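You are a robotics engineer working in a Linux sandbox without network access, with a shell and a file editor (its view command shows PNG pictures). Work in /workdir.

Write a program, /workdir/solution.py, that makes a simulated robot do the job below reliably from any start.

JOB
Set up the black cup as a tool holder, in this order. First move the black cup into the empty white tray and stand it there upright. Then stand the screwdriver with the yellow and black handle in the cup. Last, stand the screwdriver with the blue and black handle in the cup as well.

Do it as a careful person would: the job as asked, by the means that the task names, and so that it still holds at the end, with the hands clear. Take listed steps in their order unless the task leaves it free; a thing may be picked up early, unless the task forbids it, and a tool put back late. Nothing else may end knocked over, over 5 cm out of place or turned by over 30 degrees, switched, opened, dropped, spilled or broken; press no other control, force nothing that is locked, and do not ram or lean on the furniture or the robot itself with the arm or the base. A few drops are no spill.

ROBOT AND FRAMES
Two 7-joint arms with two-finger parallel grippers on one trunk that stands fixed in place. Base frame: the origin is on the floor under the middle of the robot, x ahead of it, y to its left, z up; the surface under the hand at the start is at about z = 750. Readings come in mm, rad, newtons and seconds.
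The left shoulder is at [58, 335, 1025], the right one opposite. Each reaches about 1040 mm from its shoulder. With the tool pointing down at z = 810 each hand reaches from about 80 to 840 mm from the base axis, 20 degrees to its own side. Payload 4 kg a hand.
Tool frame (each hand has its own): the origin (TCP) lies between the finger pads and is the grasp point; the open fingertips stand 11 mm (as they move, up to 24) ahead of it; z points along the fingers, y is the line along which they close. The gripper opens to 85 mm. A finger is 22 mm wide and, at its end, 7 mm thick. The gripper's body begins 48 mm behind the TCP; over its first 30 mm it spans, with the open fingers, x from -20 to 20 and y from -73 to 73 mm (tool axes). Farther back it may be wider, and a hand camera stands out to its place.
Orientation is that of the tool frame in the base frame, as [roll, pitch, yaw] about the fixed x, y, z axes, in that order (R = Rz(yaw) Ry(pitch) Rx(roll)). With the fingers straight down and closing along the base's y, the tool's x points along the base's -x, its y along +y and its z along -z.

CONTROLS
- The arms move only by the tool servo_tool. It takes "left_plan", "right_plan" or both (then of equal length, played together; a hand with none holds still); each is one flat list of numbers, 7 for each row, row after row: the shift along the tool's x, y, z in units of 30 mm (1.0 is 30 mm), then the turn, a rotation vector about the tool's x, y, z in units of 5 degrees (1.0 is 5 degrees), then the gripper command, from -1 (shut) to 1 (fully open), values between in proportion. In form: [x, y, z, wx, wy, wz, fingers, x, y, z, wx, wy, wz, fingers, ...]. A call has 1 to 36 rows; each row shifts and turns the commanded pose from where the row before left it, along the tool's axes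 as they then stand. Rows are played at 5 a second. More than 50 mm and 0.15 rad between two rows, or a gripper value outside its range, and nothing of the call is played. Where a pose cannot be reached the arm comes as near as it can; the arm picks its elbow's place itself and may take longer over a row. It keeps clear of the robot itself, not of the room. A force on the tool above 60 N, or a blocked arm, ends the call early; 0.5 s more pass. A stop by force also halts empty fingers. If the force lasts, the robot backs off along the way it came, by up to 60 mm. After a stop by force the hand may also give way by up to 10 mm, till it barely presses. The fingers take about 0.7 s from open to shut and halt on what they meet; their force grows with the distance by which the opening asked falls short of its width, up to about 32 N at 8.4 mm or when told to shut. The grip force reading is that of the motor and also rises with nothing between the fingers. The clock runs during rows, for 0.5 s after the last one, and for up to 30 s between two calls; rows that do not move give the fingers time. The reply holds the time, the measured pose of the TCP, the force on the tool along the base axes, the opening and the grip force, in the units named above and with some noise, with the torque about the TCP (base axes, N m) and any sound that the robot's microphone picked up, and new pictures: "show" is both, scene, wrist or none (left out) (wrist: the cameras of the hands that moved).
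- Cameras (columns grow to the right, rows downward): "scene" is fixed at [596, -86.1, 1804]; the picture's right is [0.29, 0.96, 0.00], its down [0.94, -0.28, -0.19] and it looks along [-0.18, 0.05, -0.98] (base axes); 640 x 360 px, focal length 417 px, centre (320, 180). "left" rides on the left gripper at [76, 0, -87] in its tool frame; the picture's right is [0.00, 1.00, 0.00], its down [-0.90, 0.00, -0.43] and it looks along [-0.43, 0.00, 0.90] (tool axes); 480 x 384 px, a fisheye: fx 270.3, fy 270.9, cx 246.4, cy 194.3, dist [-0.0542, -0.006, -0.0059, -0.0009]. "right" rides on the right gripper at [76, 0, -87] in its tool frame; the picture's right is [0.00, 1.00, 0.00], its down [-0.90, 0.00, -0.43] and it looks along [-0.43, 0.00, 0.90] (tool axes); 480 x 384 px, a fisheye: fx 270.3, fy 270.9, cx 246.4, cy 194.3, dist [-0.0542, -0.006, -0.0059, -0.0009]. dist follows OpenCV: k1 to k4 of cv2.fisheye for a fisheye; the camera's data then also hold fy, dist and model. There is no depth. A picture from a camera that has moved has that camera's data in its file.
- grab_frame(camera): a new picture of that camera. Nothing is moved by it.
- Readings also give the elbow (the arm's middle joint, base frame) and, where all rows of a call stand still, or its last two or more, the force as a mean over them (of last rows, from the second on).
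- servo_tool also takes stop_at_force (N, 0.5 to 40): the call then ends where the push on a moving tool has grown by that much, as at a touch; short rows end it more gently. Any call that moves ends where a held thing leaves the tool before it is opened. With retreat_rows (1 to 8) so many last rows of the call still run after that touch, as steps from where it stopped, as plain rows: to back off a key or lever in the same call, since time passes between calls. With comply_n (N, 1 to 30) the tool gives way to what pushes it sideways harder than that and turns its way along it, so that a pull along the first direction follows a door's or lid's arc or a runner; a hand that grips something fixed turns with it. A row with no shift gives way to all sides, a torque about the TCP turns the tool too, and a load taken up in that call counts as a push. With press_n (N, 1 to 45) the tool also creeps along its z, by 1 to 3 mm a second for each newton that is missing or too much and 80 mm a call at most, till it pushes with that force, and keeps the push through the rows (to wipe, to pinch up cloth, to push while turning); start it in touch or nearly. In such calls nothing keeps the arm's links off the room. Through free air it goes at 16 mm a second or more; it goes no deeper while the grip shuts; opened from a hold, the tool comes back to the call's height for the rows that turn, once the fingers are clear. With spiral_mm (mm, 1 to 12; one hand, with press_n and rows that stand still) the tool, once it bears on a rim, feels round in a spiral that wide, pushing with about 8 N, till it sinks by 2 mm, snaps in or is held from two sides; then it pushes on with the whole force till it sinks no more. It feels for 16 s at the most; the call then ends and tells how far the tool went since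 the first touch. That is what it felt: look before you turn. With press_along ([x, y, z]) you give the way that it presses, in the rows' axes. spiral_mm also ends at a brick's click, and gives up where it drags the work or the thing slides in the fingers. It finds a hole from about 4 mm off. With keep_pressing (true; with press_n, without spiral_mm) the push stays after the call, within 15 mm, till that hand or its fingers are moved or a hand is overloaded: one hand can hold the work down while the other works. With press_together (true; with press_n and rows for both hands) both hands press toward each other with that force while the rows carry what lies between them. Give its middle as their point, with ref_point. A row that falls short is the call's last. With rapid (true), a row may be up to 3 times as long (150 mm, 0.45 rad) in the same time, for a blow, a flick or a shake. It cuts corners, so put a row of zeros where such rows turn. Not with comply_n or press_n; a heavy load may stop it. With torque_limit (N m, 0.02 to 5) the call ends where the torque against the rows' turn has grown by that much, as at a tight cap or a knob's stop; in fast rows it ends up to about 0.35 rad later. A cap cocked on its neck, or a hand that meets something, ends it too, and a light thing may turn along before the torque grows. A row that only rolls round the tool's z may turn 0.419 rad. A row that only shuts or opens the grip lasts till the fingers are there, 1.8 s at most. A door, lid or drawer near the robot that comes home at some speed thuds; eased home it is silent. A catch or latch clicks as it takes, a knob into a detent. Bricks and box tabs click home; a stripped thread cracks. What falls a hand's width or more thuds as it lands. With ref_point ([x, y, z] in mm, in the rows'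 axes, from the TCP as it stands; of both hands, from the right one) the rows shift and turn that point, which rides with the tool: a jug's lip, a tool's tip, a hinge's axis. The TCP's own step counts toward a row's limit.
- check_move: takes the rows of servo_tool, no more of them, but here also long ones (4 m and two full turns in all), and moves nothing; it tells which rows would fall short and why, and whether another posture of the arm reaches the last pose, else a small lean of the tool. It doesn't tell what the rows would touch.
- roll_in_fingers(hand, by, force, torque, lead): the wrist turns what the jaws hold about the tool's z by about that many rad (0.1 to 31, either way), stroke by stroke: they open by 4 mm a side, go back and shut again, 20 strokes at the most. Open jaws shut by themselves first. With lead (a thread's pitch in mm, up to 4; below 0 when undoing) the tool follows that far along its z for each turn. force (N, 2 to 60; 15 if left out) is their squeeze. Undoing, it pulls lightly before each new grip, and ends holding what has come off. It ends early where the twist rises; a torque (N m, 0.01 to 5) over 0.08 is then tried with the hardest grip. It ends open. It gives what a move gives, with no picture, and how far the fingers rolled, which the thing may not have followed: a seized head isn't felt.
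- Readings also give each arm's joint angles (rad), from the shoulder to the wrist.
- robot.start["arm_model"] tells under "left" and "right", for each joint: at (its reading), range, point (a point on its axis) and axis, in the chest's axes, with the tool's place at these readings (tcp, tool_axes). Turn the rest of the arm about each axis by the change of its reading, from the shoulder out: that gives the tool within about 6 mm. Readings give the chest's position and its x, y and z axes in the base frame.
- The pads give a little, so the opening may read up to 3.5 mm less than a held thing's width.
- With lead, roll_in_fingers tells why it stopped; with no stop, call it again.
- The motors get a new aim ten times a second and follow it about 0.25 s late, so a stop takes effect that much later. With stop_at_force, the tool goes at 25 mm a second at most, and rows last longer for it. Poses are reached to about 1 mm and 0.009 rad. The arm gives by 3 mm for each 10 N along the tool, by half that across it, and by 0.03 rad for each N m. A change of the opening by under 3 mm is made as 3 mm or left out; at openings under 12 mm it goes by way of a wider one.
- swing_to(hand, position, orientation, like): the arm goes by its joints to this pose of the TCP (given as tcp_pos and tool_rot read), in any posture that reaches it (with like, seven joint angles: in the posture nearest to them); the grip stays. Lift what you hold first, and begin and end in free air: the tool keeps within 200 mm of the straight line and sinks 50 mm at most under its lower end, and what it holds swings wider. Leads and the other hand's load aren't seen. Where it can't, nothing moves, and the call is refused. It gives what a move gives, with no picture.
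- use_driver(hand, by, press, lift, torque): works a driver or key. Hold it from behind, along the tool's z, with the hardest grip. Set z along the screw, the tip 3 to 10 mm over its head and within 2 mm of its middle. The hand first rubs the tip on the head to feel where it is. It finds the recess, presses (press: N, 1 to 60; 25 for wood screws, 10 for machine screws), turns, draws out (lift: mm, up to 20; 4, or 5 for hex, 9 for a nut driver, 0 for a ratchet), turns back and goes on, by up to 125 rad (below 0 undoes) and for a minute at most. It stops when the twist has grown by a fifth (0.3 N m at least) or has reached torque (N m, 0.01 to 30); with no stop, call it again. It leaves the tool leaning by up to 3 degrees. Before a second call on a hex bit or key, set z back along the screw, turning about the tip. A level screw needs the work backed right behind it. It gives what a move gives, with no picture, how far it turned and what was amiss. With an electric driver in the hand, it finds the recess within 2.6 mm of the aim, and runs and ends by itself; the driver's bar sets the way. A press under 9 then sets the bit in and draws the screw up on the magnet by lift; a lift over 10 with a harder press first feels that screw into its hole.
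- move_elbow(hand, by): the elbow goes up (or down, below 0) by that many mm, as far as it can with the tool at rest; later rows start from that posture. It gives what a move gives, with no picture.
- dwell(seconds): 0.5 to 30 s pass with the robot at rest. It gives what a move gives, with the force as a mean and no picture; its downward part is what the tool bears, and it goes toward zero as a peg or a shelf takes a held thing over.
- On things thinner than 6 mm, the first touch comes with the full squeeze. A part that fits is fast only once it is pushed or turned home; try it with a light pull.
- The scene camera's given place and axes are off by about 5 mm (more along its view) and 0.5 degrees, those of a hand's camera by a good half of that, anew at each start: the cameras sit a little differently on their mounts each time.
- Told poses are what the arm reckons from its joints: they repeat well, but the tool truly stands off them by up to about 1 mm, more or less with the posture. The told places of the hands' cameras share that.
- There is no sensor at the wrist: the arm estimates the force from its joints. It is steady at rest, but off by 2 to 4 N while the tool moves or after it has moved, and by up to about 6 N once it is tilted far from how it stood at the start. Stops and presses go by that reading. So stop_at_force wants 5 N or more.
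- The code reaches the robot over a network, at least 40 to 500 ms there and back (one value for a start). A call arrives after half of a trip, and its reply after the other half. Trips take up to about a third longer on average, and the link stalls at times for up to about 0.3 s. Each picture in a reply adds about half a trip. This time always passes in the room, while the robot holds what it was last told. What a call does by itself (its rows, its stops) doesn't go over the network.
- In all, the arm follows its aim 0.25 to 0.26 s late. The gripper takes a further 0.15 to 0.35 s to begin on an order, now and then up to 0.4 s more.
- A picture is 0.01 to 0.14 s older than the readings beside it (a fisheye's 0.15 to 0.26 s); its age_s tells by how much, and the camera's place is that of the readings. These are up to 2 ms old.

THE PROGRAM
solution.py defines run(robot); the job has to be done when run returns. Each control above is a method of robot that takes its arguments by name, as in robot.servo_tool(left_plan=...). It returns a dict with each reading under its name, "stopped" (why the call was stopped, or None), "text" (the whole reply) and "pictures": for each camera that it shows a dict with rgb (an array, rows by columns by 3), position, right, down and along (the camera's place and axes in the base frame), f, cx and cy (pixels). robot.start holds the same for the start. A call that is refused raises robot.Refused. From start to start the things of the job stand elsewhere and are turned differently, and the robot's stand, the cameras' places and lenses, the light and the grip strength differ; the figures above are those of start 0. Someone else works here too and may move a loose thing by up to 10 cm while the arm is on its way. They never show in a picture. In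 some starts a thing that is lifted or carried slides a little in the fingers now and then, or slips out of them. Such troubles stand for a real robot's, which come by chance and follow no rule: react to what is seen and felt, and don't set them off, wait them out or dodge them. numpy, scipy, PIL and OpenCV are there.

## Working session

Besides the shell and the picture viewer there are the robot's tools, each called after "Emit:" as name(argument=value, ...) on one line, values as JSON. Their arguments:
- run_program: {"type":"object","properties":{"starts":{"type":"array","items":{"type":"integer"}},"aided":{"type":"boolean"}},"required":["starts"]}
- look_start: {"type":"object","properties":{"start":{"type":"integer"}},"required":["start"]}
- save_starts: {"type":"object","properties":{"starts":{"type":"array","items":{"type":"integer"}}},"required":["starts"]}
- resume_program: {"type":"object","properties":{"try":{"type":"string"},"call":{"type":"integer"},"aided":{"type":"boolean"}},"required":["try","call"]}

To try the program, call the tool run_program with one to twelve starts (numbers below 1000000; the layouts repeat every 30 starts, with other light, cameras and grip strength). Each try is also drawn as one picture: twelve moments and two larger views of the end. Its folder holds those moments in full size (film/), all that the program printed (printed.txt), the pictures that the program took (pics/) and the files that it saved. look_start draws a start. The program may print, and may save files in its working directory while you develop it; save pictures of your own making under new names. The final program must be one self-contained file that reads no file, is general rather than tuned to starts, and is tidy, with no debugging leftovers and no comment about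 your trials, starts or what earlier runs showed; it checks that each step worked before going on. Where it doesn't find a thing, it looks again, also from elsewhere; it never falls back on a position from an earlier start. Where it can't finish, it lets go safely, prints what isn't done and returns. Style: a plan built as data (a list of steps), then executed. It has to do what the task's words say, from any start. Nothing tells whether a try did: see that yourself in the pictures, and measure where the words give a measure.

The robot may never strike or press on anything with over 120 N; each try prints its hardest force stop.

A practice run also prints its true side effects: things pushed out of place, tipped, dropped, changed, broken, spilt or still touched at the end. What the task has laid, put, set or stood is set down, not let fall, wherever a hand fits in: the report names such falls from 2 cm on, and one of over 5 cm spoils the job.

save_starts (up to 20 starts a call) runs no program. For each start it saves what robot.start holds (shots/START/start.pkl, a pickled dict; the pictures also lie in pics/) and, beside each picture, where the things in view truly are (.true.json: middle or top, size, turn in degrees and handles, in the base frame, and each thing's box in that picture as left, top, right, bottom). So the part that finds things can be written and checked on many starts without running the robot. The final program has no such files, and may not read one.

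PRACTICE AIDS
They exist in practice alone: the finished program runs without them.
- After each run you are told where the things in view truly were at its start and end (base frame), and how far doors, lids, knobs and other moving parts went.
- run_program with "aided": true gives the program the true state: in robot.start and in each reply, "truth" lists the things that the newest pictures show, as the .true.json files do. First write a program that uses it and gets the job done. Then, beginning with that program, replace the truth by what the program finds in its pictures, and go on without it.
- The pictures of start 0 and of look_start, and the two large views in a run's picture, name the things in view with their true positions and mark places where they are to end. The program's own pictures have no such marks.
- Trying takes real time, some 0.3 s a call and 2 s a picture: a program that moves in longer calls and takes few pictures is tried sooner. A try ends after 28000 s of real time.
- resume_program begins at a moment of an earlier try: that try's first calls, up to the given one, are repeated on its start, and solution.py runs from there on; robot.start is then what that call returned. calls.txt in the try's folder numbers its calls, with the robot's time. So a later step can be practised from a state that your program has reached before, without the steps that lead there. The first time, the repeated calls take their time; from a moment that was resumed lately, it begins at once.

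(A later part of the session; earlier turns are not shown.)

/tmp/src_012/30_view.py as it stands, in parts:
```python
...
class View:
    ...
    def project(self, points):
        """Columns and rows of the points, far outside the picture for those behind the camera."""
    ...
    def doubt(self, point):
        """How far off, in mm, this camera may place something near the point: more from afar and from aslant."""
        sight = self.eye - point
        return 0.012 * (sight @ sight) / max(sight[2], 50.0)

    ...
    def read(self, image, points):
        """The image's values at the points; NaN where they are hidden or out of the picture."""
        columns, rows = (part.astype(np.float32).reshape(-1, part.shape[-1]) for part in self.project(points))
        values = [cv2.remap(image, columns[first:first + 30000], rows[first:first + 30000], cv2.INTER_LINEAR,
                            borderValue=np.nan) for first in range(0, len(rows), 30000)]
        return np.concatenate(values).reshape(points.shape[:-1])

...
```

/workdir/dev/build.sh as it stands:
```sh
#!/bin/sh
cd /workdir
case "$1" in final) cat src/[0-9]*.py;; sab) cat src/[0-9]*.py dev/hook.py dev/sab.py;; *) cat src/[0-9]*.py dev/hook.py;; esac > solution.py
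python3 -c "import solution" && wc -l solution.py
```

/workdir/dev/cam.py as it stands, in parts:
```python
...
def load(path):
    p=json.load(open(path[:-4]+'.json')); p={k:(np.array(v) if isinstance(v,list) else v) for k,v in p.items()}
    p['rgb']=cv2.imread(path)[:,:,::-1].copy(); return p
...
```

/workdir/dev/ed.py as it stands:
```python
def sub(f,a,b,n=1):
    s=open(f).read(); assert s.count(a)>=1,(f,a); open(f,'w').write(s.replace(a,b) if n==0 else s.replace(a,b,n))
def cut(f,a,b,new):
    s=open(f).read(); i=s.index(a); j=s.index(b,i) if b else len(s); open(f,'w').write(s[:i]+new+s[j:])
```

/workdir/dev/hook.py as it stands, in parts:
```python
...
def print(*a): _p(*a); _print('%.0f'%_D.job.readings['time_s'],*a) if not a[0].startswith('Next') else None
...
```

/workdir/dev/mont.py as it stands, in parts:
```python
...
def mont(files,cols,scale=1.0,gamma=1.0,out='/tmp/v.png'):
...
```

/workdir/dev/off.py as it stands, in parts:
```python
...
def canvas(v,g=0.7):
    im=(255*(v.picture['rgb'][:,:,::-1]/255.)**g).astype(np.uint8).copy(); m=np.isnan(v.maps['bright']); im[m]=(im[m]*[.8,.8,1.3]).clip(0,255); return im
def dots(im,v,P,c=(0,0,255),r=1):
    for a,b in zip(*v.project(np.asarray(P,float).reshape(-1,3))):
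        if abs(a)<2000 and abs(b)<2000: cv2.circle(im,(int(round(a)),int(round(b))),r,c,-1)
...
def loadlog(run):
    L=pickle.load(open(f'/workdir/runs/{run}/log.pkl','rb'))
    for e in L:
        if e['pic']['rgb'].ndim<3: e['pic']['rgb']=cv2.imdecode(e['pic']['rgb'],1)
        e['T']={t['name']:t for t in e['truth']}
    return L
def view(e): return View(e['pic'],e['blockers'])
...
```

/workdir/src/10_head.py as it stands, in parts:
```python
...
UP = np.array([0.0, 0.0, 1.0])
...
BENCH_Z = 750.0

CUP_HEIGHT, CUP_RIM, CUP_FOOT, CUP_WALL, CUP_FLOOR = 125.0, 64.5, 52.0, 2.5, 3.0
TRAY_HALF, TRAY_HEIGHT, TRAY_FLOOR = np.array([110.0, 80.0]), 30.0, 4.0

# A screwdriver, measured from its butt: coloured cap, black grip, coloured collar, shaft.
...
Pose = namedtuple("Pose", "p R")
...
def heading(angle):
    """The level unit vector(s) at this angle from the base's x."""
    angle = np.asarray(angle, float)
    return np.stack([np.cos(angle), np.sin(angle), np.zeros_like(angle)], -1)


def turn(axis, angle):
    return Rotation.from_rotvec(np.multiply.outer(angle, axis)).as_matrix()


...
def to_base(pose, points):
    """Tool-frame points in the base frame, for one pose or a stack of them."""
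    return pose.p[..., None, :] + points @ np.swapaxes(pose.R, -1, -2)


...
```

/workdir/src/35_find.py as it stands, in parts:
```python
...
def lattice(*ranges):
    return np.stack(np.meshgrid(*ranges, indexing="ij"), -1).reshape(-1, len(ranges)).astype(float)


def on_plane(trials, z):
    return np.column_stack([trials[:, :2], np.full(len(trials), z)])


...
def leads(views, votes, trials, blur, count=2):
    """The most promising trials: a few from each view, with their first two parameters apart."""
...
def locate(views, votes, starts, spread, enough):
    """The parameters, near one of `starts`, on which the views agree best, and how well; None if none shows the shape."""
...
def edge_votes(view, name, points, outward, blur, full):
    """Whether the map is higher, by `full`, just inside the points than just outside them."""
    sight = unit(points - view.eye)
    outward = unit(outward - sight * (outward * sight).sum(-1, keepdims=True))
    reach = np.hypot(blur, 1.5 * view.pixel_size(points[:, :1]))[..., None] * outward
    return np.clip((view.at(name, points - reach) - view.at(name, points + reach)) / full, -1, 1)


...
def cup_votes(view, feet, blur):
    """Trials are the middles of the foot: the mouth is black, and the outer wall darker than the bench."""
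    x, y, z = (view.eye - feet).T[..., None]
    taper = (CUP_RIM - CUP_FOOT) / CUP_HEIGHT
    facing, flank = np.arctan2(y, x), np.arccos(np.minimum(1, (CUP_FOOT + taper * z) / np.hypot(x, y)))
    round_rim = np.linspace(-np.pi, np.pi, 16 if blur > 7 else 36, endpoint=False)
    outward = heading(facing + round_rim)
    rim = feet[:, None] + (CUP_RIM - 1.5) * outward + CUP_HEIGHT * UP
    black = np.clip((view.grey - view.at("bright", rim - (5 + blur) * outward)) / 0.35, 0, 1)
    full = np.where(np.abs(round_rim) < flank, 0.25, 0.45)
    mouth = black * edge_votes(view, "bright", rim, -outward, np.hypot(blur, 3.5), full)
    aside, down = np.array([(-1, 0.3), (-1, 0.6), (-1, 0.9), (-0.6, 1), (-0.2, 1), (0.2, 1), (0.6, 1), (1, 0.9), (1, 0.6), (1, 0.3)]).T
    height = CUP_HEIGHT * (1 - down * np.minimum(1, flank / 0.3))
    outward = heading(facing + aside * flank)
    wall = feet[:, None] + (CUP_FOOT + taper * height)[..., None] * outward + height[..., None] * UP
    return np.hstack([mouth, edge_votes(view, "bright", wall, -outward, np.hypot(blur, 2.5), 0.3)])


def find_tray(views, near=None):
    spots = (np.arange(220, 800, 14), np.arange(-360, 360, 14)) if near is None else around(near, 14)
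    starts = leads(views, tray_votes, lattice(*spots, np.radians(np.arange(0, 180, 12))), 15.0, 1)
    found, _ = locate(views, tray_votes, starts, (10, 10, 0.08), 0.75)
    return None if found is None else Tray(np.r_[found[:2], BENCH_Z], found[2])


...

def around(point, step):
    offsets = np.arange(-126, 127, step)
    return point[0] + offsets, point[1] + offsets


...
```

```bash
cd /workdir && head -30 runs/020_start61/log.txt | cut -c1-200; echo; head -32 runs/020_start35/log.txt | cut -c1-200 | tail -16; echo; grep -n "TRUTH cup\|SABO" runs/020_start47/log.txt | head; grep -n "TRUTH cup\|SABO\|let_go" runs/020_start82/log.txt
```

```text
   0.0    TRUTH cup [991.0, -98.0, 813.0] yaw 165.0 tilt 0
   0.0    TRUTH parts tray [489.0, 140.0, 765.0] yaw -10.0 tilt 0
   0.0    TRUTH cross screwdriver [622.0, 240.0, 765.0] yaw -90.0 tilt 0
   0.0    TRUTH flat screwdriver [482.0, -211.0, 765.0] yaw 60.0 tilt 0
  27.1    find_cup [991.9 -96.  750. ] err [0.9 2. ] v0.60 [pic 2, 0.5s]
  27.1    find_tray [483.5 131.7 750. ] err [-5.5 -8.3] [pic 2, 0.8s]
  42.0    find_cup [991.9 -96.  750. ] err [0.9 2. ] v0.58 [pic 3, 0.8s]
  42.0    find_tray [491.4 143.6 750. ] err [2.4 3.6] [pic 3, 1.1s]
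  42.0    find_standing yellow None [pic 3, 0.0s]
  42.0    find_standing blue None [pic 3, 0.0s]
  42.0    find_lying yellow [626.3 345.8 766.8] v0.74 err [4.3 3.8 1.8] 3° [pic 3, 2.6s]
  42.0    find_lying blue [ 425.8 -309.5  766.8] v0.90 err [-2.7 -5.8  1.8] 2° [pic 3, 5.3s]
  42.0 Next: stand the black cup in the white tray.
  42.0    choose_cup_grasp right [270.  53.] c2.6 [pic 3, 4.9s]
  58.8    find_cup [993.3 -97.4 750. ] err [2.3 0.6] v0.79 [pic 4, 0.0s]
  60.1    find_cup [989.9 -98.1 750. ] err [-1.1 -0.1] v0.61 [pic 5, 0.1s]
  60.1   #19 servo_tool right [ 981.1 -159.9  879.3] gap 44.0 F [0.2, 1.6, 0.7]  
  64.6   #21 servo_tool right [ 981.6 -159.5  940.2] gap 0.0 F [0.9, 1.1, -0.2] stopped in row 5 (right hand): the held thing left the tool; the comma 
  66.4 Trouble: the right hand did not arrive (stopped in row 5 (right hand): the held thing left the tool; the commanded pose is now the measured one).
  67.7    let_go right [ 981.5 -159.5  940. ] cup
  67.7    TRUTH cup [1022.0, -223.0, 810.0] yaw -169.0 tilt 83
  80.1    find_cup None v0.20 [pic 8, 0.5s]
  80.1    find_tray [483.4 133.7 750. ] err [-5.6 -6.3] [pic 8, 0.8s]
  95.0    find_cup None v0.19 [pic 9, 0.9s]
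  95.0    find_tray [491.6 144.2 750. ] err [2.6 4.2] [pic 9, 1.1s]
 112.1    find_cup None v0.19 [pic 10, 1.5s]
 112.1    find_tray [491.7 143.6 750. ] err [2.7 3.6] [pic 10, 1.4s]
 126.9    find_cup None v0.19 [pic 11, 1.6s]
 126.9    find_tray [490.9 144.1 750. ] err [1.9 4.1] [pic 11, 1.5s]
 142.3    find_cup None v0.22 [pic 12, 2.1s]

  62.5   #21 servo_tool right [713.9 -50.4 868.5] gap 44.1 F [0.4, 2.1, 1.3]  
  65.3    TRUTH cup [734.0, -110.0, 813.0] yaw 123.0 tilt 0
  73.3    SABOTAGE cup [560.4 -37.2 928.4]
  73.3    TRUTH cup [600.0, -90.0, 837.0] yaw 130.0 tilt 16
  75.2    TRUTH cup [603.0, -84.0, 836.0] yaw 129.0 tilt 15
  77.0 Trouble: sabotage.
  77.0    TRUTH cup [707.0, -78.0, 810.0] yaw 98.0 tilt 83
  87.6    find_cup None v0.25 [pic 8, 0.6s]
  87.6    find_tray [487.9 -86.5 750. ] err [-4.1  1.5] [pic 8, 0.7s]
 102.9    find_cup None v0.24 [pic 9, 0.9s]
 102.9    find_tray [492.5 -87.2 750. ] err [0.5 0.8] [pic 9, 0.9s]
 119.7    find_cup None v0.23 [pic 10, 1.3s]
 119.7    find_tray [491.8 -86.8 750. ] err [-0.2  1.2] [pic 10, 1.1s]
 134.5    find_cup None v0.19 [pic 11, 1.7s]
 134.5    find_tray [491.8 -86.7 750. ] err [-0.2  1.3] [pic 11, 1.4s]
 149.7    find_cup None v0.19 [pic 12, 2.3s]

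1:   0.0    TRUTH cup [923.0, -167.0, 813.0] yaw -65.0 tilt 0
18:  85.8    SABOTAGE cup [ 635.  -148.  1050.1]
19:  85.8    TRUTH cup [622.0, 229.0, 813.0] yaw 1.0 tilt 180
1:   0.0    TRUTH cup [886.0, -234.0, 813.0] yaw 58.0 tilt 0
18:  79.5    SABOTAGE cup [ 523.  -147.5  930.6]
19:  79.5    TRUTH cup [479.0, -101.0, 828.0] yaw 129.0 tilt 16
34: 128.7    TRUTH cup [487.0, -102.0, 828.0] yaw 121.0 tilt 16
38: 149.0    let_go right [ 539.7 -343.5  874. ] cup
39: 149.0    TRUTH cup [518.0, -281.0, 813.0] yaw 165.0 tilt 0
53: 201.2    TRUTH cup [526.0, -275.0, 813.0] yaw 171.0 tilt 1
57: 215.1    let_go right [458.2 -22.7 874.4] cup
58: 215.1    TRUTH cup [440.0, -82.0, 817.0] yaw 171.0 tilt 0
78: 301.5    let_go right [ 477.  -102.6  934.9] yellow
94: 365.6    let_go right [ 435.3 -453.8  849.2] blue
110: 428.6    let_go right [ 428.  -460.7  855.7] blue
130: 518.0    let_go right [ 412.6 -122.2  930.6] blue
```

View /workdir/runs/020_start61/film.png

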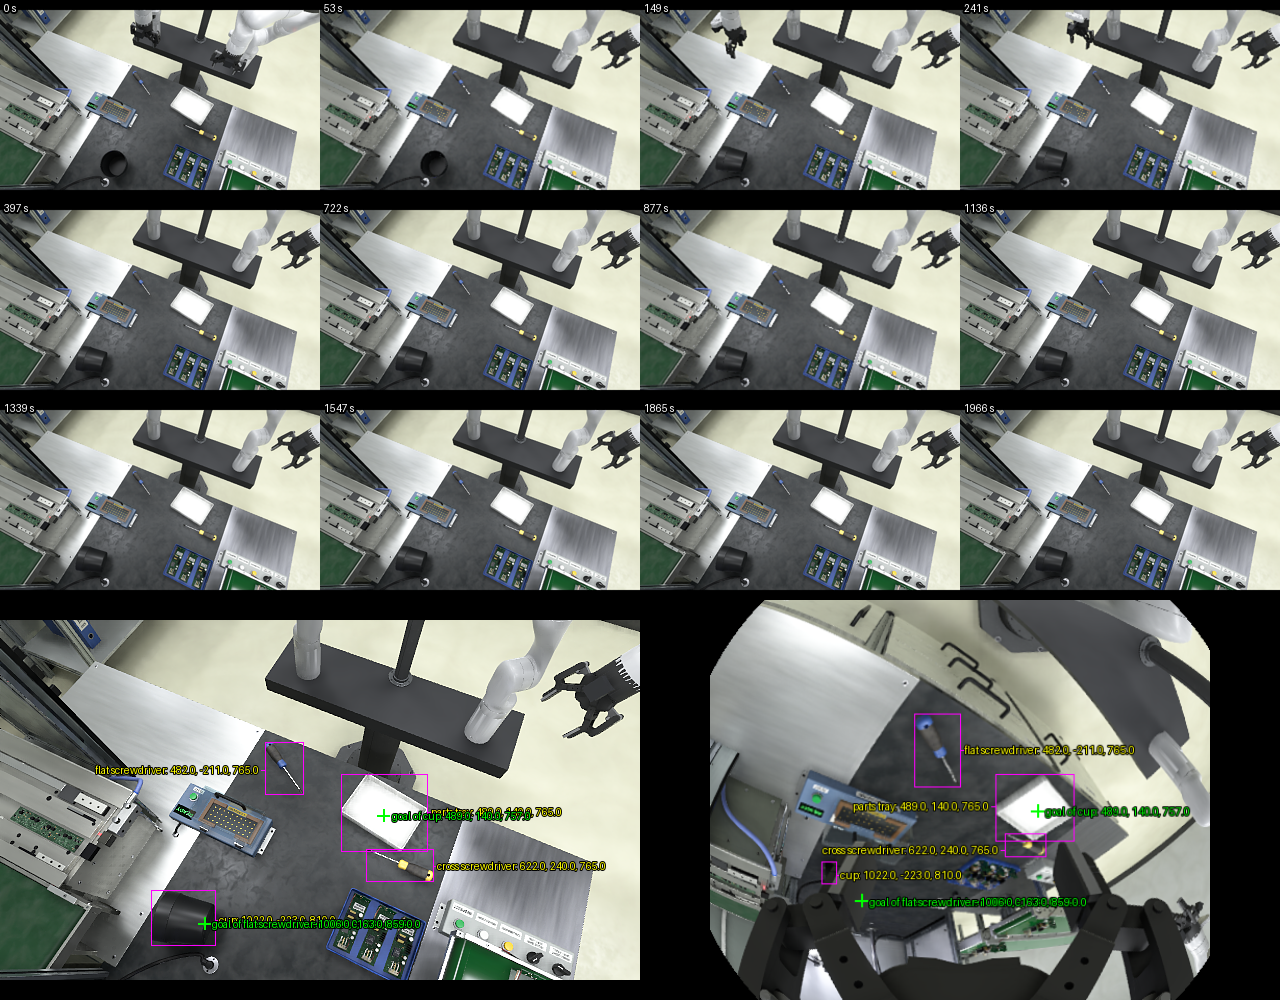

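```bash
cd /workdir && python3 - <<'E'
import glob,re
n=0; sag=[]
for f in sorted(glob.glob('runs/*/log.txt')):
    L=open(f).read().split('\n'); n+=1
    step=None
    for i,l in enumerate(L):
        if 'Next:' in l: step=l.split('Next: ')[1][:19]
        if 'choose_cup_grasp' in l: g=l.split('grasp')[1][:24]
        if step and 'black cup' in step and 'Trouble' in l and ('left the tool' in l or 'lost what' in l):
            print(f[5:16],g,[re.sub(' +',' ',x)[:75] for x in L[i-2:i]+L[i+1:i+3]])
        m=re.search(r'find_tray.* cup \[(.*?)\] tilt (\d+)',l)
        if m:
            z=float(m.group(1).split(',')[2])
            if 850<z<900: sag.append((z-873,int(m.group(2))))
import numpy as np
s=np.array(sag); print(n,len(s),np.percentile(s,[0,2,10,50,90,98,100],axis=0).T)
E
grep -h "mean force\|wrist_force" runs/020_start82/calls.txt | head -3; sed -n 12,20p runs/020_start82/log.txt | cut -c1-160; python3 -c "
import json,glob
f=sorted(glob.glob('shots/*/pics/*scene.true.json'))[0]; print([t for t in json.load(open(f)) if 'cup' in t['name']] if isinstance(json.load(open(f)),list) else open(f).read()[:600])"
```

```text
011_start18  right [270.  42.] c1.6  [' 96.9 #37 servo_tool right [905.7 -75.7 876.4] gap 44.4 F [4.3, -1.6, 2.8] ', ' 103.0 #40 servo_tool right [849.2 -55.3 935.7] gap 0.0 F [5.5, -0.9, 0.3] ', ' 104.3 let_go right [849.2 -55.3 935.7] cup', ' 104.3 TRUTH cup [884.0, 35.0, 813.0] yaw -47.0 tilt 0']
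014_start40  left [240.  48.] c2.4 [ [" 84.4 Trouble: the tray is out of the hand's reach.", ' 84.4 #21 servo_tool left [949.9 -20.9 922.2] gap 0.0 F [-0.4, -0.3, -1.1] ', ' 94.2 let_go left [ 717.1 236.2 1134.6] cup', ' 94.2 TRUTH cup [1002.0, 40.0, 813.0] yaw 53.0 tilt 0']
020_start61  right [270.  53.] c2.6  [' 60.1 #19 servo_tool right [ 981.1 -159.9 879.3] gap 44.0 F [0.2, 1.6, 0.7]', ' 64.6 #21 servo_tool right [ 981.6 -159.5 940.2] gap 0.0 F [0.9, 1.1, -0.2]', ' 67.7 let_go right [ 981.5 -159.5 940. ] cup', ' 67.7 TRUTH cup [1022.0, -223.0, 810.0] yaw -169.0 tilt 83']
79 81 [[-9.  -8.  -6.  -2.   0.  13.8 18. ]
 [ 0.   0.   0.   1.  18.  21.  22. ]]
  44.8    find_lying blue [ 402.8 -466.1  766.8] v0.90 err [ 4.1 -1.4  1.8] 2° [pic 3, 3.6s]
  44.8 Next: stand the black cup in the white tray.
  44.8    choose_cup_grasp right [255.  25.] c0.9 [pic 3, 1.7s]
  60.6    find_cup [ 886.1 -234.2  750. ] err [ 0.1 -0.2] v0.81 [pic 4, 0.1s]
  62.3    find_cup [ 887.5 -234.1  750. ] err [ 1.5 -0.1] v0.81 [pic 5, 0.1s]
  62.3   #21 servo_tool right [ 866.4 -293.   869.5] gap 43.9 F [-0.7, 0.4, 1.6]  
  79.5    SABOTAGE cup [ 523.  -147.5  930.6]
  79.5    TRUTH cup [479.0, -101.0, 828.0] yaw 129.0 tilt 16
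  83.3 Trouble: sabotage.
{"time_s": 0.0, "things": [{"name": "cup", "centre": [669.0, -11.0, 813.0], "size": [130.0, 130.0, 125.0], "yaw": -175.0, "tilt": 0, "foot_top_z": [750.0, 875.0], "box": [329, 254, 390, 316]}, {"name": "parts tray", "centre": [435.0, 6.0, 765.0], "size": [160.0, 220.0, 30.0], "yaw": 73.0, "tilt": 0, "foot_top_z": [750.0, 780.0], "box": [301, 144, 367, 233]}, {"name": "cross screwdriver", "centre": [506.0, 297.0, 765.0], "size": [204.0, 34.0, 31.0], "yaw": -37.0, "tilt": 0, "foot_top_z": [750.0, 781.0], "handles": [[461.0, 331.0, 765.0]], "box": [438, 146, 470, 221]}, {"name": "flat screwdriver
```

```bash
cd /workdir && python3 - <<'E'
import glob,re
for f in sorted(glob.glob('runs/*/log.txt')):
    L=open(f).read().split('\n'); sab=False; out=[]
    for i,l in enumerate(L):
        if 'SABOTAGE cup' in l: sab=True
        if 'choose_cup_grasp' in l: g=l.split('grasp')[1][:24]
        m=re.search(r'find_tray.* cup \[(.*?)\] tilt (\d+)',l)
        if m and int(m.group(2))>3: out.append((m.group(1),m.group(2),sab))
    if out: print(f[5:16],g,out)
E
sed -n 14,30p runs/011_start18/log.txt | cut -c1-150; sed -n 12,24p runs/014_start40/log.txt | cut -c1-150
```

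```text
012_start21  right [270.  42.] c1.7  [('659.0, 41.0, 868.0', '5', False), ('658.0, 42.0, 821.0', '5', False)]
013_start31  right [270.  48.] c2.0  [('497.0, 149.0, 867.0', '6', False), ('494.0, 148.0, 821.0', '5', False)]
015_start44  right [270.  42.] c2.0  [('533.0, -144.0, 867.0', '5', False), ('532.0, -146.0, 820.0', '5', False)]
015_start48  left [90. 25.] c1.0 [pi [('646.0, 66.0, 870.0', '4', False), ('646.0, 67.0, 819.0', '4', False)]
016_start48  left [90. 25.] c1.0 [pi [('649.0, 69.0, 866.0', '6', False), ('649.0, 69.0, 821.0', '6', False)]
016_start54  left [90. 48.] c2.5 [pi [('569.0, 154.0, 866.0', '7', False), ('567.0, 154.0, 823.0', '7', False)]
016_start55  right [270.  25.] c1.0  [('534.0, -61.0, 871.0', '7', False), ('532.0, -61.0, 823.0', '7', False)]
016_start56  right [135.  25.] c0.9  [('491.0, -172.0, 868.0', '7', False), ('493.0, -172.0, 822.0', '7', False)]
017_start75  right [270.  25.] c0.8  [('323.0, 35.0, 870.0', '5', False), ('322.0, 36.0, 820.0', '4', False)]
018_start63  right [225.   0.] c0.1  [('514.0, -25.0, 873.0', '20', True), ('515.0, -24.0, 830.0', '20', True), ('514.0, -24.0, 873.0', '20', True), ('515.0, -24.0, 829.0', '20', True), ('515.0, -24.0, 872.0', '20', True), ('515.0, -24.0, 829.0', '20', True), ('514.0, -24.0, 872.0', '20', True), ('514.0, -25.0, 829.0', '20', True)]
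018_start65  right [255.   0.] c0.2  [('480.0, -90.0, 888.0', '21', True), ('480.0, -90.0, 830.0', '21', True)]
018_start75  right [30.  0.] c0.2 [p [('310.0, 32.0, 871.0', '14', True), ('310.0, 32.0, 827.0', '14', True), ('311.0, 32.0, 871.0', '14', True), ('309.0, 31.0, 826.0', '14', True), ('309.0, 32.0, 870.0', '14', True), ('310.0, 31.0, 826.0', '14', True), ('309.0, 31.0, 870.0', '14', True), ('309.0, 31.0, 826.0', '14', True)]
018_start89  left [105.   0.] c0.2 [ [('425.0, 40.0, 891.0', '16', True), ('426.0, 39.0, 827.0', '15', True)]
019_start60  right [270.   0.] c0.1  [('439.0, 8.0, 886.0', '18', True), ('440.0, 7.0, 828.0', '17', True)]
019_start61  left [105.   0.] c0.1 [ [('512.0, 146.0, 883.0', '21', True), ('512.0, 147.0, 830.0', '21', True)]
019_start78  left [120.   0.] c0.2 [ [('661.0, 72.0, 882.0', '20', True), ('658.0, 70.0, 829.0', '16', True)]
019_start82  right [255.   0.] c0.1  [('450.0, -80.0, 882.0', '22', True), ('450.0, -80.0, 830.0', '22', True)]
  39.9    choose_cup_grasp left [90. 25.] c0.7 [pic 3, 8.0s]
  57.9    find_cup [845.   36.4 750. ] err [2.  2.4] v0.81 [pic 4, 0.2s]
  57.9    TRUTH cup [896.0, -1.0, 813.0] yaw -37.0 tilt 0
  59.1    find_cup [890.1   8.3 750. ] err [-7.9 10.3] v0.73 [pic 5, 0.1s]
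  59.1 Trouble: the cup is not where it was.
  59.1    TRUTH cup [913.0, -12.0, 813.0] yaw -37.0 tilt 0
  67.6    find_cup [912.3 -18.8 750. ] err [-0.7 -6.8] v0.74 [pic 8, 0.5s]
  67.6    find_tray [639.7  62.9 750. ] err [-3.3 -2.1] [pic 8, 0.8s]
  79.3    find_cup [919.2 -11.7 750. ] err [6.2 0.3] v0.77 [pic 9, 0.7s]
  79.3    find_tray [644.6  67.6 750. ] err [1.6 2.6] [pic 9, 1.1s]
  79.3    find_standing yellow None [pic 9, 0.0s]
  79.3    find_lying yellow [454.6 304.8 766.8] v0.64 err [-4.5  2.3  1.8] 2° [pic 9, 2.9s]
  79.3    find_standing blue None [pic 9, 0.0s]
  79.3    find_lying blue [ 419.3 -427.   766.8] v0.82 err [-1.2 -6.8  1.8] 2° [pic 9, 2.9s]
  79.3 Next: stand the black cup in the white tray.
  79.3    choose_cup_grasp right [270.  42.] c1.6 [pic 9, 1.8s]
  95.7    find_cup [909.6 -10.9 750. ] err [-3.4  1.1] v0.81 [pic 10, 0.1s]
  50.5    find_lying blue [ 702.7 -109.4  766.8] v0.83 err [-2.8  3.   1.8] 3° [pic 3, 20.7s]
  50.5 Next: stand the black cup in the white tray.
  50.5    choose_cup_grasp left [240.  48.] c2.4 [pic 3, 10.0s]
  76.4    find_cup [991.9  27.3 750. ] err [ 0.9 -1.7] v0.78 [pic 4, 0.3s]
  78.6    find_cup [995.4  25.5 750. ] err [ 4.4 -3.5] v0.81 [pic 5, 0.3s]
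  78.6   #19 servo_tool left [952.4 -21.4 886. ] gap 44.0 F [-1.2, -0.4, -0.9]  ['left hand out of reach, approached as far as the arm can: row 9 (row
  84.4 Trouble: the tray is out of the hand's reach.
  84.4   #21 servo_tool left [949.9 -20.9 922.2] gap 0.0 F [-0.4, -0.3, -1.1] stopped in row 5 (left hand): the held thing left the tool; the comman [
  94.2 Trouble: the left hand lost what it held.
  94.2    let_go left [ 717.1  236.2 1134.6] cup
  94.2    TRUTH cup [1002.0, 40.0, 813.0] yaw 53.0 tilt 0
  96.3   #24 servo_tool left [ 711.1  250.8 1187.8] gap 44.0 F [0.8, 0.3, -0.8]  ['left hand out of reach, approached as far as the arm can: row 5 (ro
  98.4 Trouble: the left hand did not arrive (out of reach).
```

```bash
cd /workdir && python3 - <<'E'
import glob,re,collections
C=collections.defaultdict(list); ns=0; nl=0
for f in sorted(glob.glob('runs/*/log.txt')):
    L=open(f).read().split('\n')
    for i,l in enumerate(L):
        if 'choose_cup_grasp' in l:
            t=float(re.search(r'\[\s*([\d.]+)\s+([\d.]+)\]',l).group(2))
            for m in L[i+1:]:
                if 'Trouble' in m and ('left the tool' in m or 'lost' in m or 'reach' in m): C[t].append('S'); break
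                if 'SABOTAGE' in m or 'let_go' in m: C[t].append('.'); break
                if 'Trouble' in m: break
        if 'choose_grasp' in l:
            for m in L[i+1:]:
                if 'Trouble' in m and ('left the tool' in m or 'lost' in m): ns+=1; nl+=1; break
                if 'SABOTAGE' in m or 'let_go' in m: nl+=1; break
                if 'Trouble' in m: break
for t in sorted(C): print(t,''.join(C[t]),len(C[t]))
print('screwdrivers',ns,nl)
E
sed -n 15,24p runs/020_start61/calls.txt | cut -c1-200
```

```text
0.0 ................ 16
15.0 ..... 5
25.0 ......................... 25
35.0 ......... 9
42.0 ..S.....S... 12
48.0 .......S...... 14
53.0 .......S 8
58.0 .. 2
screwdrivers 32 198
15 58.8 s swing_to
16 58.9 s grab_frame
17 60.1 s servo_tool
18 60.2 s grab_frame
19 62.8 s servo_tool
20 64.6 s servo_tool
21 66.4 s servo_tool
22 67.7 s servo_tool
23 69.5 s servo_tool
24 71.8 s servo_tool
```

```bash
cd /workdir && cat > solution.py <<'E'
import numpy as np
from scipy.spatial.transform import Rotation
def run(robot):
    r=robot.start
    print(r['right_tcp_pos'],r['right_finger_gap'],r['right_finger_force'])
    R=Rotation.from_euler('xyz',r['right_tool_rot']).as_matrix()
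    for i in range(9):
        r=robot.servo_tool(right_plan=[*map(float,R.T@[0,0,10]/30),0,0,0,-1],show='scene')
        print(r['right_tcp_pos'],r['right_finger_gap'],r['right_wrist_force'],r['stopped'],[(t['centre'],t['tilt']) for t in r['truth'] if t['name']=='cup'])
E
```

```text
(no output)
```

Emit:
resume_program(try="020_start61", call=20, aided=true)

```text
start 61: the program ran to its end; ended at 74 s after 9 calls; force stops 0; side effects: none; picture: runs/021_start61/film.png
truly, at the start (base frame, mm): cup middle [991.0, -98.0, 813.0], turned 165.0 degrees; parts tray middle [489.0, 140.0, 765.0], turned -10.0 degrees; cross screwdriver middle [622.0, 240.0, 765.0], turned -90.0 degrees; flat screwdriver middle [482.0, -211.0, 765.0], turned 60.0 degrees; tester hood middle [723.0, -265.0, 837.0], turned to -0.0 degrees (shut 0.0, open 92.0)
truly, at the end (base frame, mm): cup middle [991.0, -111.0, 813.0], turned 173.0 degrees; parts tray middle [489.0, 140.0, 765.0], turned -10.0 degrees; cross screwdriver middle [622.0, 240.0, 765.0], turned -90.0 degrees; flat screwdriver middle [482.0, -211.0, 765.0], turned 60.0 degrees; tester hood middle [723.0, -265.0, 837.0], turned to -0.0 degrees (shut 0.0, open 92.0); M8 x 40 hex bolt middle [1236.0, -64.0, 757.0], turned -94.0 degrees; test button middle [705.0, -410.0, 794.0], slid to -0.0 (shut 0.0, open 3.0); power board middle [837.0, 182.0, 781.0], turned -90.0 degrees
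truly, parts that move: tester hood turns from 0 (shut) to 92 (open) degrees: -0 at the start, -0 to -0 on the way, -0 at the end; test button slides from 0 (shut) to 3 (open) mm: -0 at the start, -0 to -0 on the way, -0 at the end; back belt switch turns from -50 (shut) to 50 (open) degrees: 0 at the start, 0 to 0 on the way, 0 at the end; belt speed dial turns from -90 (shut) to 90 (open) degrees: 0 at the start, 0 to 0 on the way, 0 at the end
[981.0, -160.0, 879.4] 5.5 42.6
[981.0, -159.4, 889.1] 5.5 [1.2, 1.1, -2.0] None [([988.0, -97.0, 823.0], 0)]
[980.8, -159.7, 899.5] 5.5 [0.4, 1.3, -1.4] None [([988.0, -98.0, 833.0], 0)]
[981.0, -159.9, 909.8] 0.0 [1.4, 1.3, 0.2] stopped in row 1 (right hand): the held thing left the tool; the commanded pose is now the measured one [([990.0, -111.0, 813.0], 0)]
[980.8, -159.9, 917.2] 0.0 [1.4, 1.5, 0.4] stopped in row 1 (right hand): the held thing left the tool; the commanded pose is now the measured one [([991.0, -111.0, 813.0], 0)]
[980.2, -160.0, 927.5] 0.0 [1.5, 1.2, -0.8] None [([991.0, -111.0, 813.0], 0)]
[980.6, -160.5, 936.7] 0.0 [0.4, 1.2, -1.1] None [([991.0, -111.0, 813.0], 0)]
[980.2, -160.3, 946.9] 0.0 [0.5, 1.6, 1.2] None [([991.0, -111.0, 813.0], 0)]
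[981.0, -159.7, 956.6] 0.0 [0.6, 1.1, -0.1] None [([991.0, -111.0, 813.0], 0)]
[980.9, -160.2, 966.7] 0.0 [0.4, 2.3, 1.0] None [([991.0, -111.0, 813.0], 0)]
```

```bash
cd /workdir && cat dev/off.py && cp -r src src_before_fallen && cd src && python3 - <<'E'
import sys; sys.path.insert(0,'../dev')
from ed import sub,cut
sub('10_head.py',"""CUP_HEIGHT, CUP_RIM, CUP_FOOT, CUP_WALL, CUP_FLOOR = 125.0, 64.5, 52.0, 2.5, 3.0
""","""CUP_HEIGHT, CUP_RIM, CUP_FOOT, CUP_WALL, CUP_FLOOR = 125.0, 64.5, 52.0, 2.5, 3.0
CUP_TAPER = (CUP_RIM - CUP_FOOT) / CUP_HEIGHT
""")
sub('35_find.py',"""    taper = (CUP_RIM - CUP_FOOT) / CUP_HEIGHT
""","")
sub('35_find.py',"taper *","CUP_TAPER *",0)
sub('35_find.py',"def find_tray(",'''def fallen_cups(trials):
    """Trials are (x, y, yaw) of the middle of a cup on its side; the poses are those of its foot, with z along it."""
    R = turn(UP, trials[:, 2]) @ turn(np.array([0.0, 1.0, 0.0]), np.radians(83))
    return Pose(on_plane(trials, BENCH_Z + 60) - CUP_HEIGHT / 2 * R[..., 2], R)


def fallen_cup_votes(view, trials, blur):
    """Its outline, an arc of the foot, an arc of the rim and two straight flanks, is darker than the bench."""
    cups = fallen_cups(trials)
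    x, y, z = np.moveaxis((view.eye - cups.p)[:, None] @ cups.R, -1, 0)
    flank = np.arccos(np.clip((CUP_FOOT + CUP_TAPER * z) / np.hypot(x, y), -1, 1))
    parts = np.linspace(-0.8, 0.8, 4 if blur > 7 else 8)
    near, far, ones = flank * parts, np.pi + (np.pi - flank) * parts, np.ones_like(parts)
    aside = np.hstack([np.where(z > 0, near, far), np.where(z > CUP_HEIGHT, far, near), -flank * ones, flank * ones])
    height = CUP_HEIGHT / 2 * (1 + np.r_[-ones, ones, parts, parts])[:, None]
    radial = heading(np.arctan2(y, x) + aside)
    points = to_base(cups, (CUP_FOOT + CUP_TAPER * height) * radial + height * UP)
    edges = np.where((height == 0) | (height == CUP_HEIGHT), np.cross(UP, radial), UP) @ np.swapaxes(cups.R, 1, 2)
    across = np.cross(edges, points - view.eye)
    inward = across * np.sign((across * (on_plane(trials, BENCH_Z + 60)[:, None] - points)).sum(-1, keepdims=True))
    return edge_votes(view, "bright", points, inward, np.hypot(blur, 2.5), 0.3)


def find_tray(''')
sub('35_find.py',"def around(",'''def find_fallen_cup(views, near=None):
    spots = (np.arange(250, 1120, 14), np.arange(-420, 420, 14)) if near is None else around(near, 14)
    starts = leads(views, fallen_cup_votes, lattice(*spots, np.radians(np.arange(0, 360, 15))), 12.0, 1)
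    starts += [start + [0, 0, np.pi] for start in starts]
    found, value = locate(views, fallen_cup_votes, starts, (10, 10, 0.12), 0.5)
    return Pose(*(part[0] for part in fallen_cups(found[None]))) if value > 0.3 else None


def around(''')
E
cd .. && dev/build.sh final
```

```text
import pickle,json,sys,time,glob
exec(''.join(open(f).read() for f in sorted(glob.glob('/workdir/src/[1-6]*.py'))))
np.set_printoptions(precision=1,suppress=True,linewidth=200)
class Fake: pass
def truth(n):
    T={}
    for c in ('left','right','scene'):
        for t in json.load(open(f'/workdir/shots/{n}/pics/000_{c}.true.json'))['things']: T[t['name']]=t
    return T
NAMES={'yellow':'cross screwdriver','blue':'flat screwdriver'}
def true_rod(t,col):
    a=unit(np.array(t['centre'])-t['handles'][0])
    if t['centre'][2]>770: return Rod(np.array(t['centre'])-a*DRIVER_LENGTH[col]/2,a)
    y=np.radians(t['yaw']); return single(lying_rods(np.r_[(np.array(t['centre'])-heading(y)*(DRIVER_LENGTH[col]/2-52))[:2],y][None]))
def setup(n):
    r=Fake(); r.start=pickle.load(open(f'/workdir/shots/{n}/start.pkl','rb')); b=Bench(); rd=dict(r.start); T=truth(n)
    arms=[Arm(r,rd,k,b) for k in HANDS]; arms[0].other,arms[1].other=arms[1],arms[0]
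    for a in arms: rd[a.name+'_joint angles']=a.rest
    b.cup=np.array(T['cup']['centre'])-[0,0,62.5]; t=T['parts tray']; b.tray=Tray(np.r_[t['centre'][:2],750.],np.radians(t['yaw']+90))
    for col,k in NAMES.items(): b.rods[col]=true_rod(T[k],col)
    b.set_fixtures(*pickle.load(open('/workdir/dev/F.pkl','rb'))[n]); return b,arms,T
def blockers(rd,start,cam):
    C=[];Rr=[]
    for k in HANDS:
        ch=Chain(start['arm_model'][k],np.array(start['chest position']))
        hb=hand_balls(rd[k+'_finger_gap'])
        if k==cam:
            pose=Pose(np.array(rd[k+'_tcp_pos']),Rotation.from_euler('xyz',rd[k+'_tool_rot']).as_matrix()); hb=hb[(hb[:,2]>-80)]
            C.append(to_base(pose,hb[:,:3])); Rr.append(hb[:,3])
        else:
            c,r=ch.balls(np.array([rd[k+'_joint angles']]),hb); C.append(c[0]); Rr.append(r)
    return np.column_stack([np.vstack(C),np.concatenate(Rr)])
def start_views(n):
    s=pickle.load(open(f'/workdir/shots/{n}/start.pkl','rb'))
    return [View(s['pictures'][c],blockers(s,s,c)) for c in ('scene','left','right')]
sys.path.insert(0,'/workdir/dev'); from mont import mont
def canvas(v,g=0.7):
    im=(255*(v.picture['rgb'][:,:,::-1]/255.)**g).astype(np.uint8).copy(); m=np.isnan(v.maps['bright']); im[m]=(im[m]*[.8,.8,1.3]).clip(0,255); return im
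def dots(im,v,P,c=(0,0,255),r=1):
    for a,b in zip(*v.project(np.asarray(P,float).reshape(-1,3))):
        if abs(a)<2000 and abs(b)<2000: cv2.circle(im,(int(round(a)),int(round(b))),r,c,-1)
def rim(c): return np.r_[c[:2],c[2] if len(c)>2 else 750]+64.5*heading(np.arange(36)*np.pi/18)+125*UP
def loadlog(run):
    L=pickle.load(open(f'/workdir/runs/{run}/log.pkl','rb'))
    for e in L:
        if e['pic']['rgb'].ndim<3: e['pic']['rgb']=cv2.imdecode(e['pic']['rgb'],1)
        e['T']={t['name']:t for t in e['truth']}
    return L
def view(e): return View(e['pic'],e['blockers'])
def label(im,t): cv2.putText(im,t,(5,15),0,.5,(0,0,255),1); return im
def foot(e): return np.array(e['T']['cup']['centre'])-[0,0,62.5]
1420 solution.py
```

```bash
cd /workdir && cat > /tmp/f1.py <<'E'
exec(open('/workdir/dev/off.py').read())
_l=locate; V=[0]
def locate(*a):
    r=_l(*a); V[0]=r[1]; return r
ims=[]
for run in sys.argv[1:]:
    L=loadlog(run)
    idx=[i for i,e in enumerate(L) if e['cam']=='scene' and e['tag']=='survey']
    idx=[i for i in idx if 60<L[i]['T']['cup']['tilt']<120][:2] or idx[-1:]
    for i in idx:
        j=i+3
        while j<len(L) and L[j]['tag']=='survey' and L[j]['cam']!='scene': j+=1
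        vs=[view(e) for e in L[i:j]]; t=L[i]['T']['cup']; t0=time.time(); r=find_fallen_cup(vs)
        print(run,i,j-i,t['centre'],t['yaw'],t['tilt'],'->',None if r is None else (r.p+62.5*r.R[:,2],round(np.degrees(np.arctan2(r.R[1,2],r.R[0,2])))),'v%.2f'%V[0],'%.1fs'%(time.time()-t0))
    if r is not None:
        near=sorted(vs,key=lambda v:v.doubt(r.p))[:2]+vs[:1]
        for v in near:
            im=canvas(v); ring=heading(np.arange(24)*np.pi/12)
            dots(im,v,to_base(r,64.5*ring+125*UP)); dots(im,v,to_base(r,52*ring),(0,255,0))
            c=np.array(v.project((r.p+62*r.R[:,2])[None])).ravel().astype(int); im=cv2.copyMakeBorder(im,200,200,200,200,0); ims.append(im[c[1]+110:c[1]+290,c[0]+110:c[0]+290])
ims=[i for i in ims if i.shape[:2]==(180,180)]
if ims: mont(ims,6,1.2)
E
OMP_NUM_THREADS=1 python3 /tmp/f1.py 020_start61 020_start35 019_start61 020_start47 020_start82 016_start54; grep -l "cup.*tilt 8[0-9]" runs/*/log.txt
```

```text
020_start61 6 3 [1022.0, -223.0, 810.0] -169.0 83 -> (array([309.4,  41.6, 810. ]), -167) v0.47 2.7s
020_start61 15 3 [1022.0, -223.0, 810.0] -169.0 83 -> (array([309.5,  41.6, 810. ]), -167) v0.48 2.6s
020_start35 6 3 [707.0, -78.0, 810.0] 98.0 83 -> (array([706.8, -80.2, 810. ]), 3) v0.78 2.6s
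020_start35 15 3 [707.0, -78.0, 810.0] 98.0 83 -> (array([706.3, -80.5, 810. ]), 4) v0.78 2.7s
019_start61 96 3 [483.0, 394.0, 809.0] 110.0 83 -> (array([484.8, 388. , 810. ]), 32) v0.80 2.5s
019_start61 105 3 [483.0, 394.0, 809.0] 110.0 83 -> (array([485.7, 390.2, 810. ]), 32) v0.80 2.5s
020_start47 113 3 [624.0, 229.0, 813.0] 1.0 180 -> (array([618.5, 221.9, 810. ]), 57) v0.43 2.8s
020_start82 60 3 [440.0, -82.0, 817.0] 171.0 0 -> (array([440.3, -74.8, 810. ]), -75) v0.65 2.6s
016_start54 36 3 [572.0, 152.0, 817.0] -162.0 0 -> (array([572.5, 151.8, 810. ]), -41) v0.61 2.7s
runs/017_start70/log.txt
runs/018_start78/log.txt
runs/019_start61/log.txt
runs/019_start70/log.txt
runs/020_start35/log.txt
runs/020_start61/log.txt
```

View /tmp/v.png

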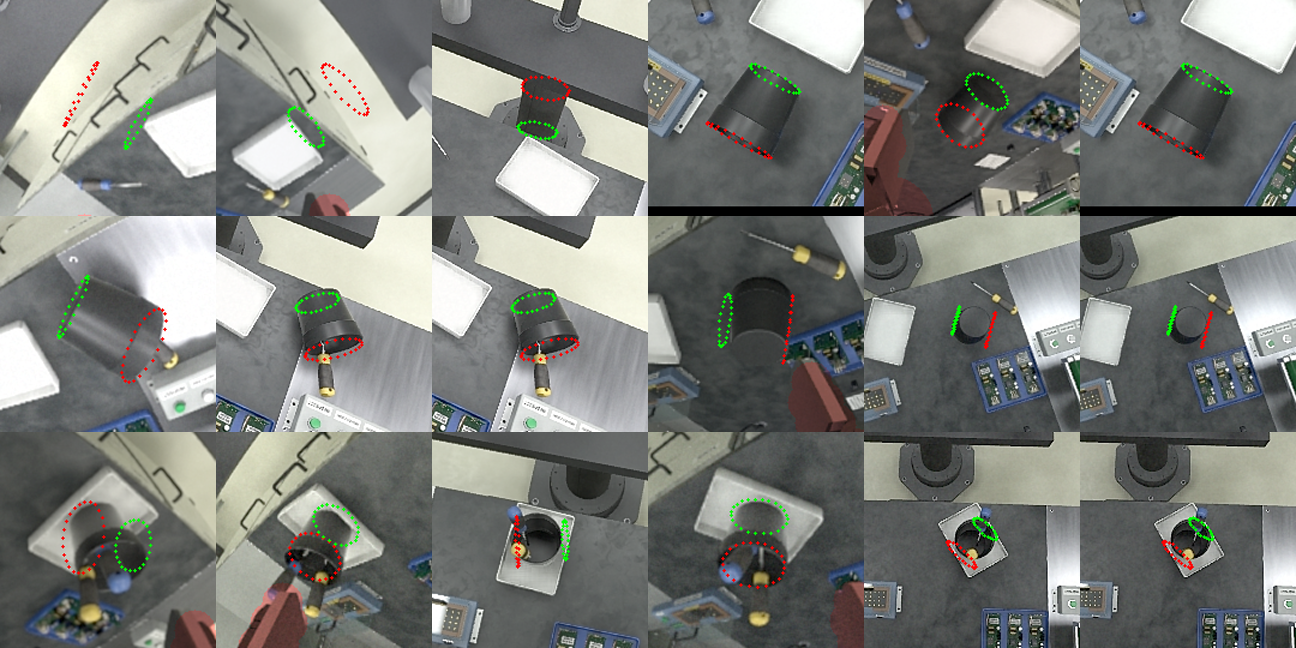

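```bash
cd /workdir/src && python3 - <<'E'
import sys; sys.path.insert(0,'../dev')
from ed import sub,cut
cut('35_find.py',"def find_fallen_cup(","def around(",'''def find_fallen_cup(views, allowed):
    """The pose of the cup, if it lies on its side at a place that is `allowed`; else None."""
    trials = lattice(np.arange(250, 1200, 14), np.arange(-520, 520, 14), np.radians(np.arange(0, 360, 15)))
    starts = leads(views, fallen_cup_votes, trials[allowed(on_plane(trials, BENCH_Z))], 12.0, 1)
    starts += [start + [0, 0, np.pi] for start in starts]
    found, value = locate(views, fallen_cup_votes, starts, (10, 10, 0.12), 0.5)
    return Pose(*(part[0] for part in fallen_cups(found[None]))) if value > 0.3 else None


''')
E
cd .. && python3 - <<'E'
s=open('/tmp/f1.py').read()
s=s.replace("L[j]['tag']=='survey' and","L[j]['tag'] in('survey','look_down') and").replace("find_fallen_cup(vs)","find_fallen_cup(vs,lambda p:p[:,0]>L[j-1]['tester'][0]-365+20)").replace("[:2] or","[:1] or")
open('/tmp/f1.py','w').write(s)
E
OMP_NUM_THREADS=1 python3 /tmp/f1.py 020_start61 020_start35 019_start61 020_start47 017_start70 018_start78 019_start70
```

```text
020_start61 6 9 [1022.0, -223.0, 810.0] -169.0 83 -> (array([815.9, 402.5, 810. ]), -97) v0.57 11.9s
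020_start35 6 9 [707.0, -78.0, 810.0] 98.0 83 -> (array([703.9, -77.1, 810. ]), 2) v0.73 10.4s
019_start61 96 9 [483.0, 394.0, 809.0] 110.0 83 -> (array([481.5, 398. , 810. ]), 32) v0.80 12.1s
020_start47 113 4 [624.0, 229.0, 813.0] 1.0 180 -> (array([ 686.2, -183.9,  810. ]), -103) v0.52 4.7s
017_start70 99 8 [360.0, -979.0, 60.0] -77.0 83 -> (array([1192.4, -432.7,  810. ]), 118) v0.51 9.4s
018_start78 44 8 [649.0, 96.0, 816.0] -105.0 80 -> (array([870.2, 500.6, 810. ]), -89) v0.58 8.4s
019_start70 6 9 [860.0, -54.0, 810.0] 90.0 83 -> (array([861.4, -53. , 810. ]), -4) v0.73 10.2s
```

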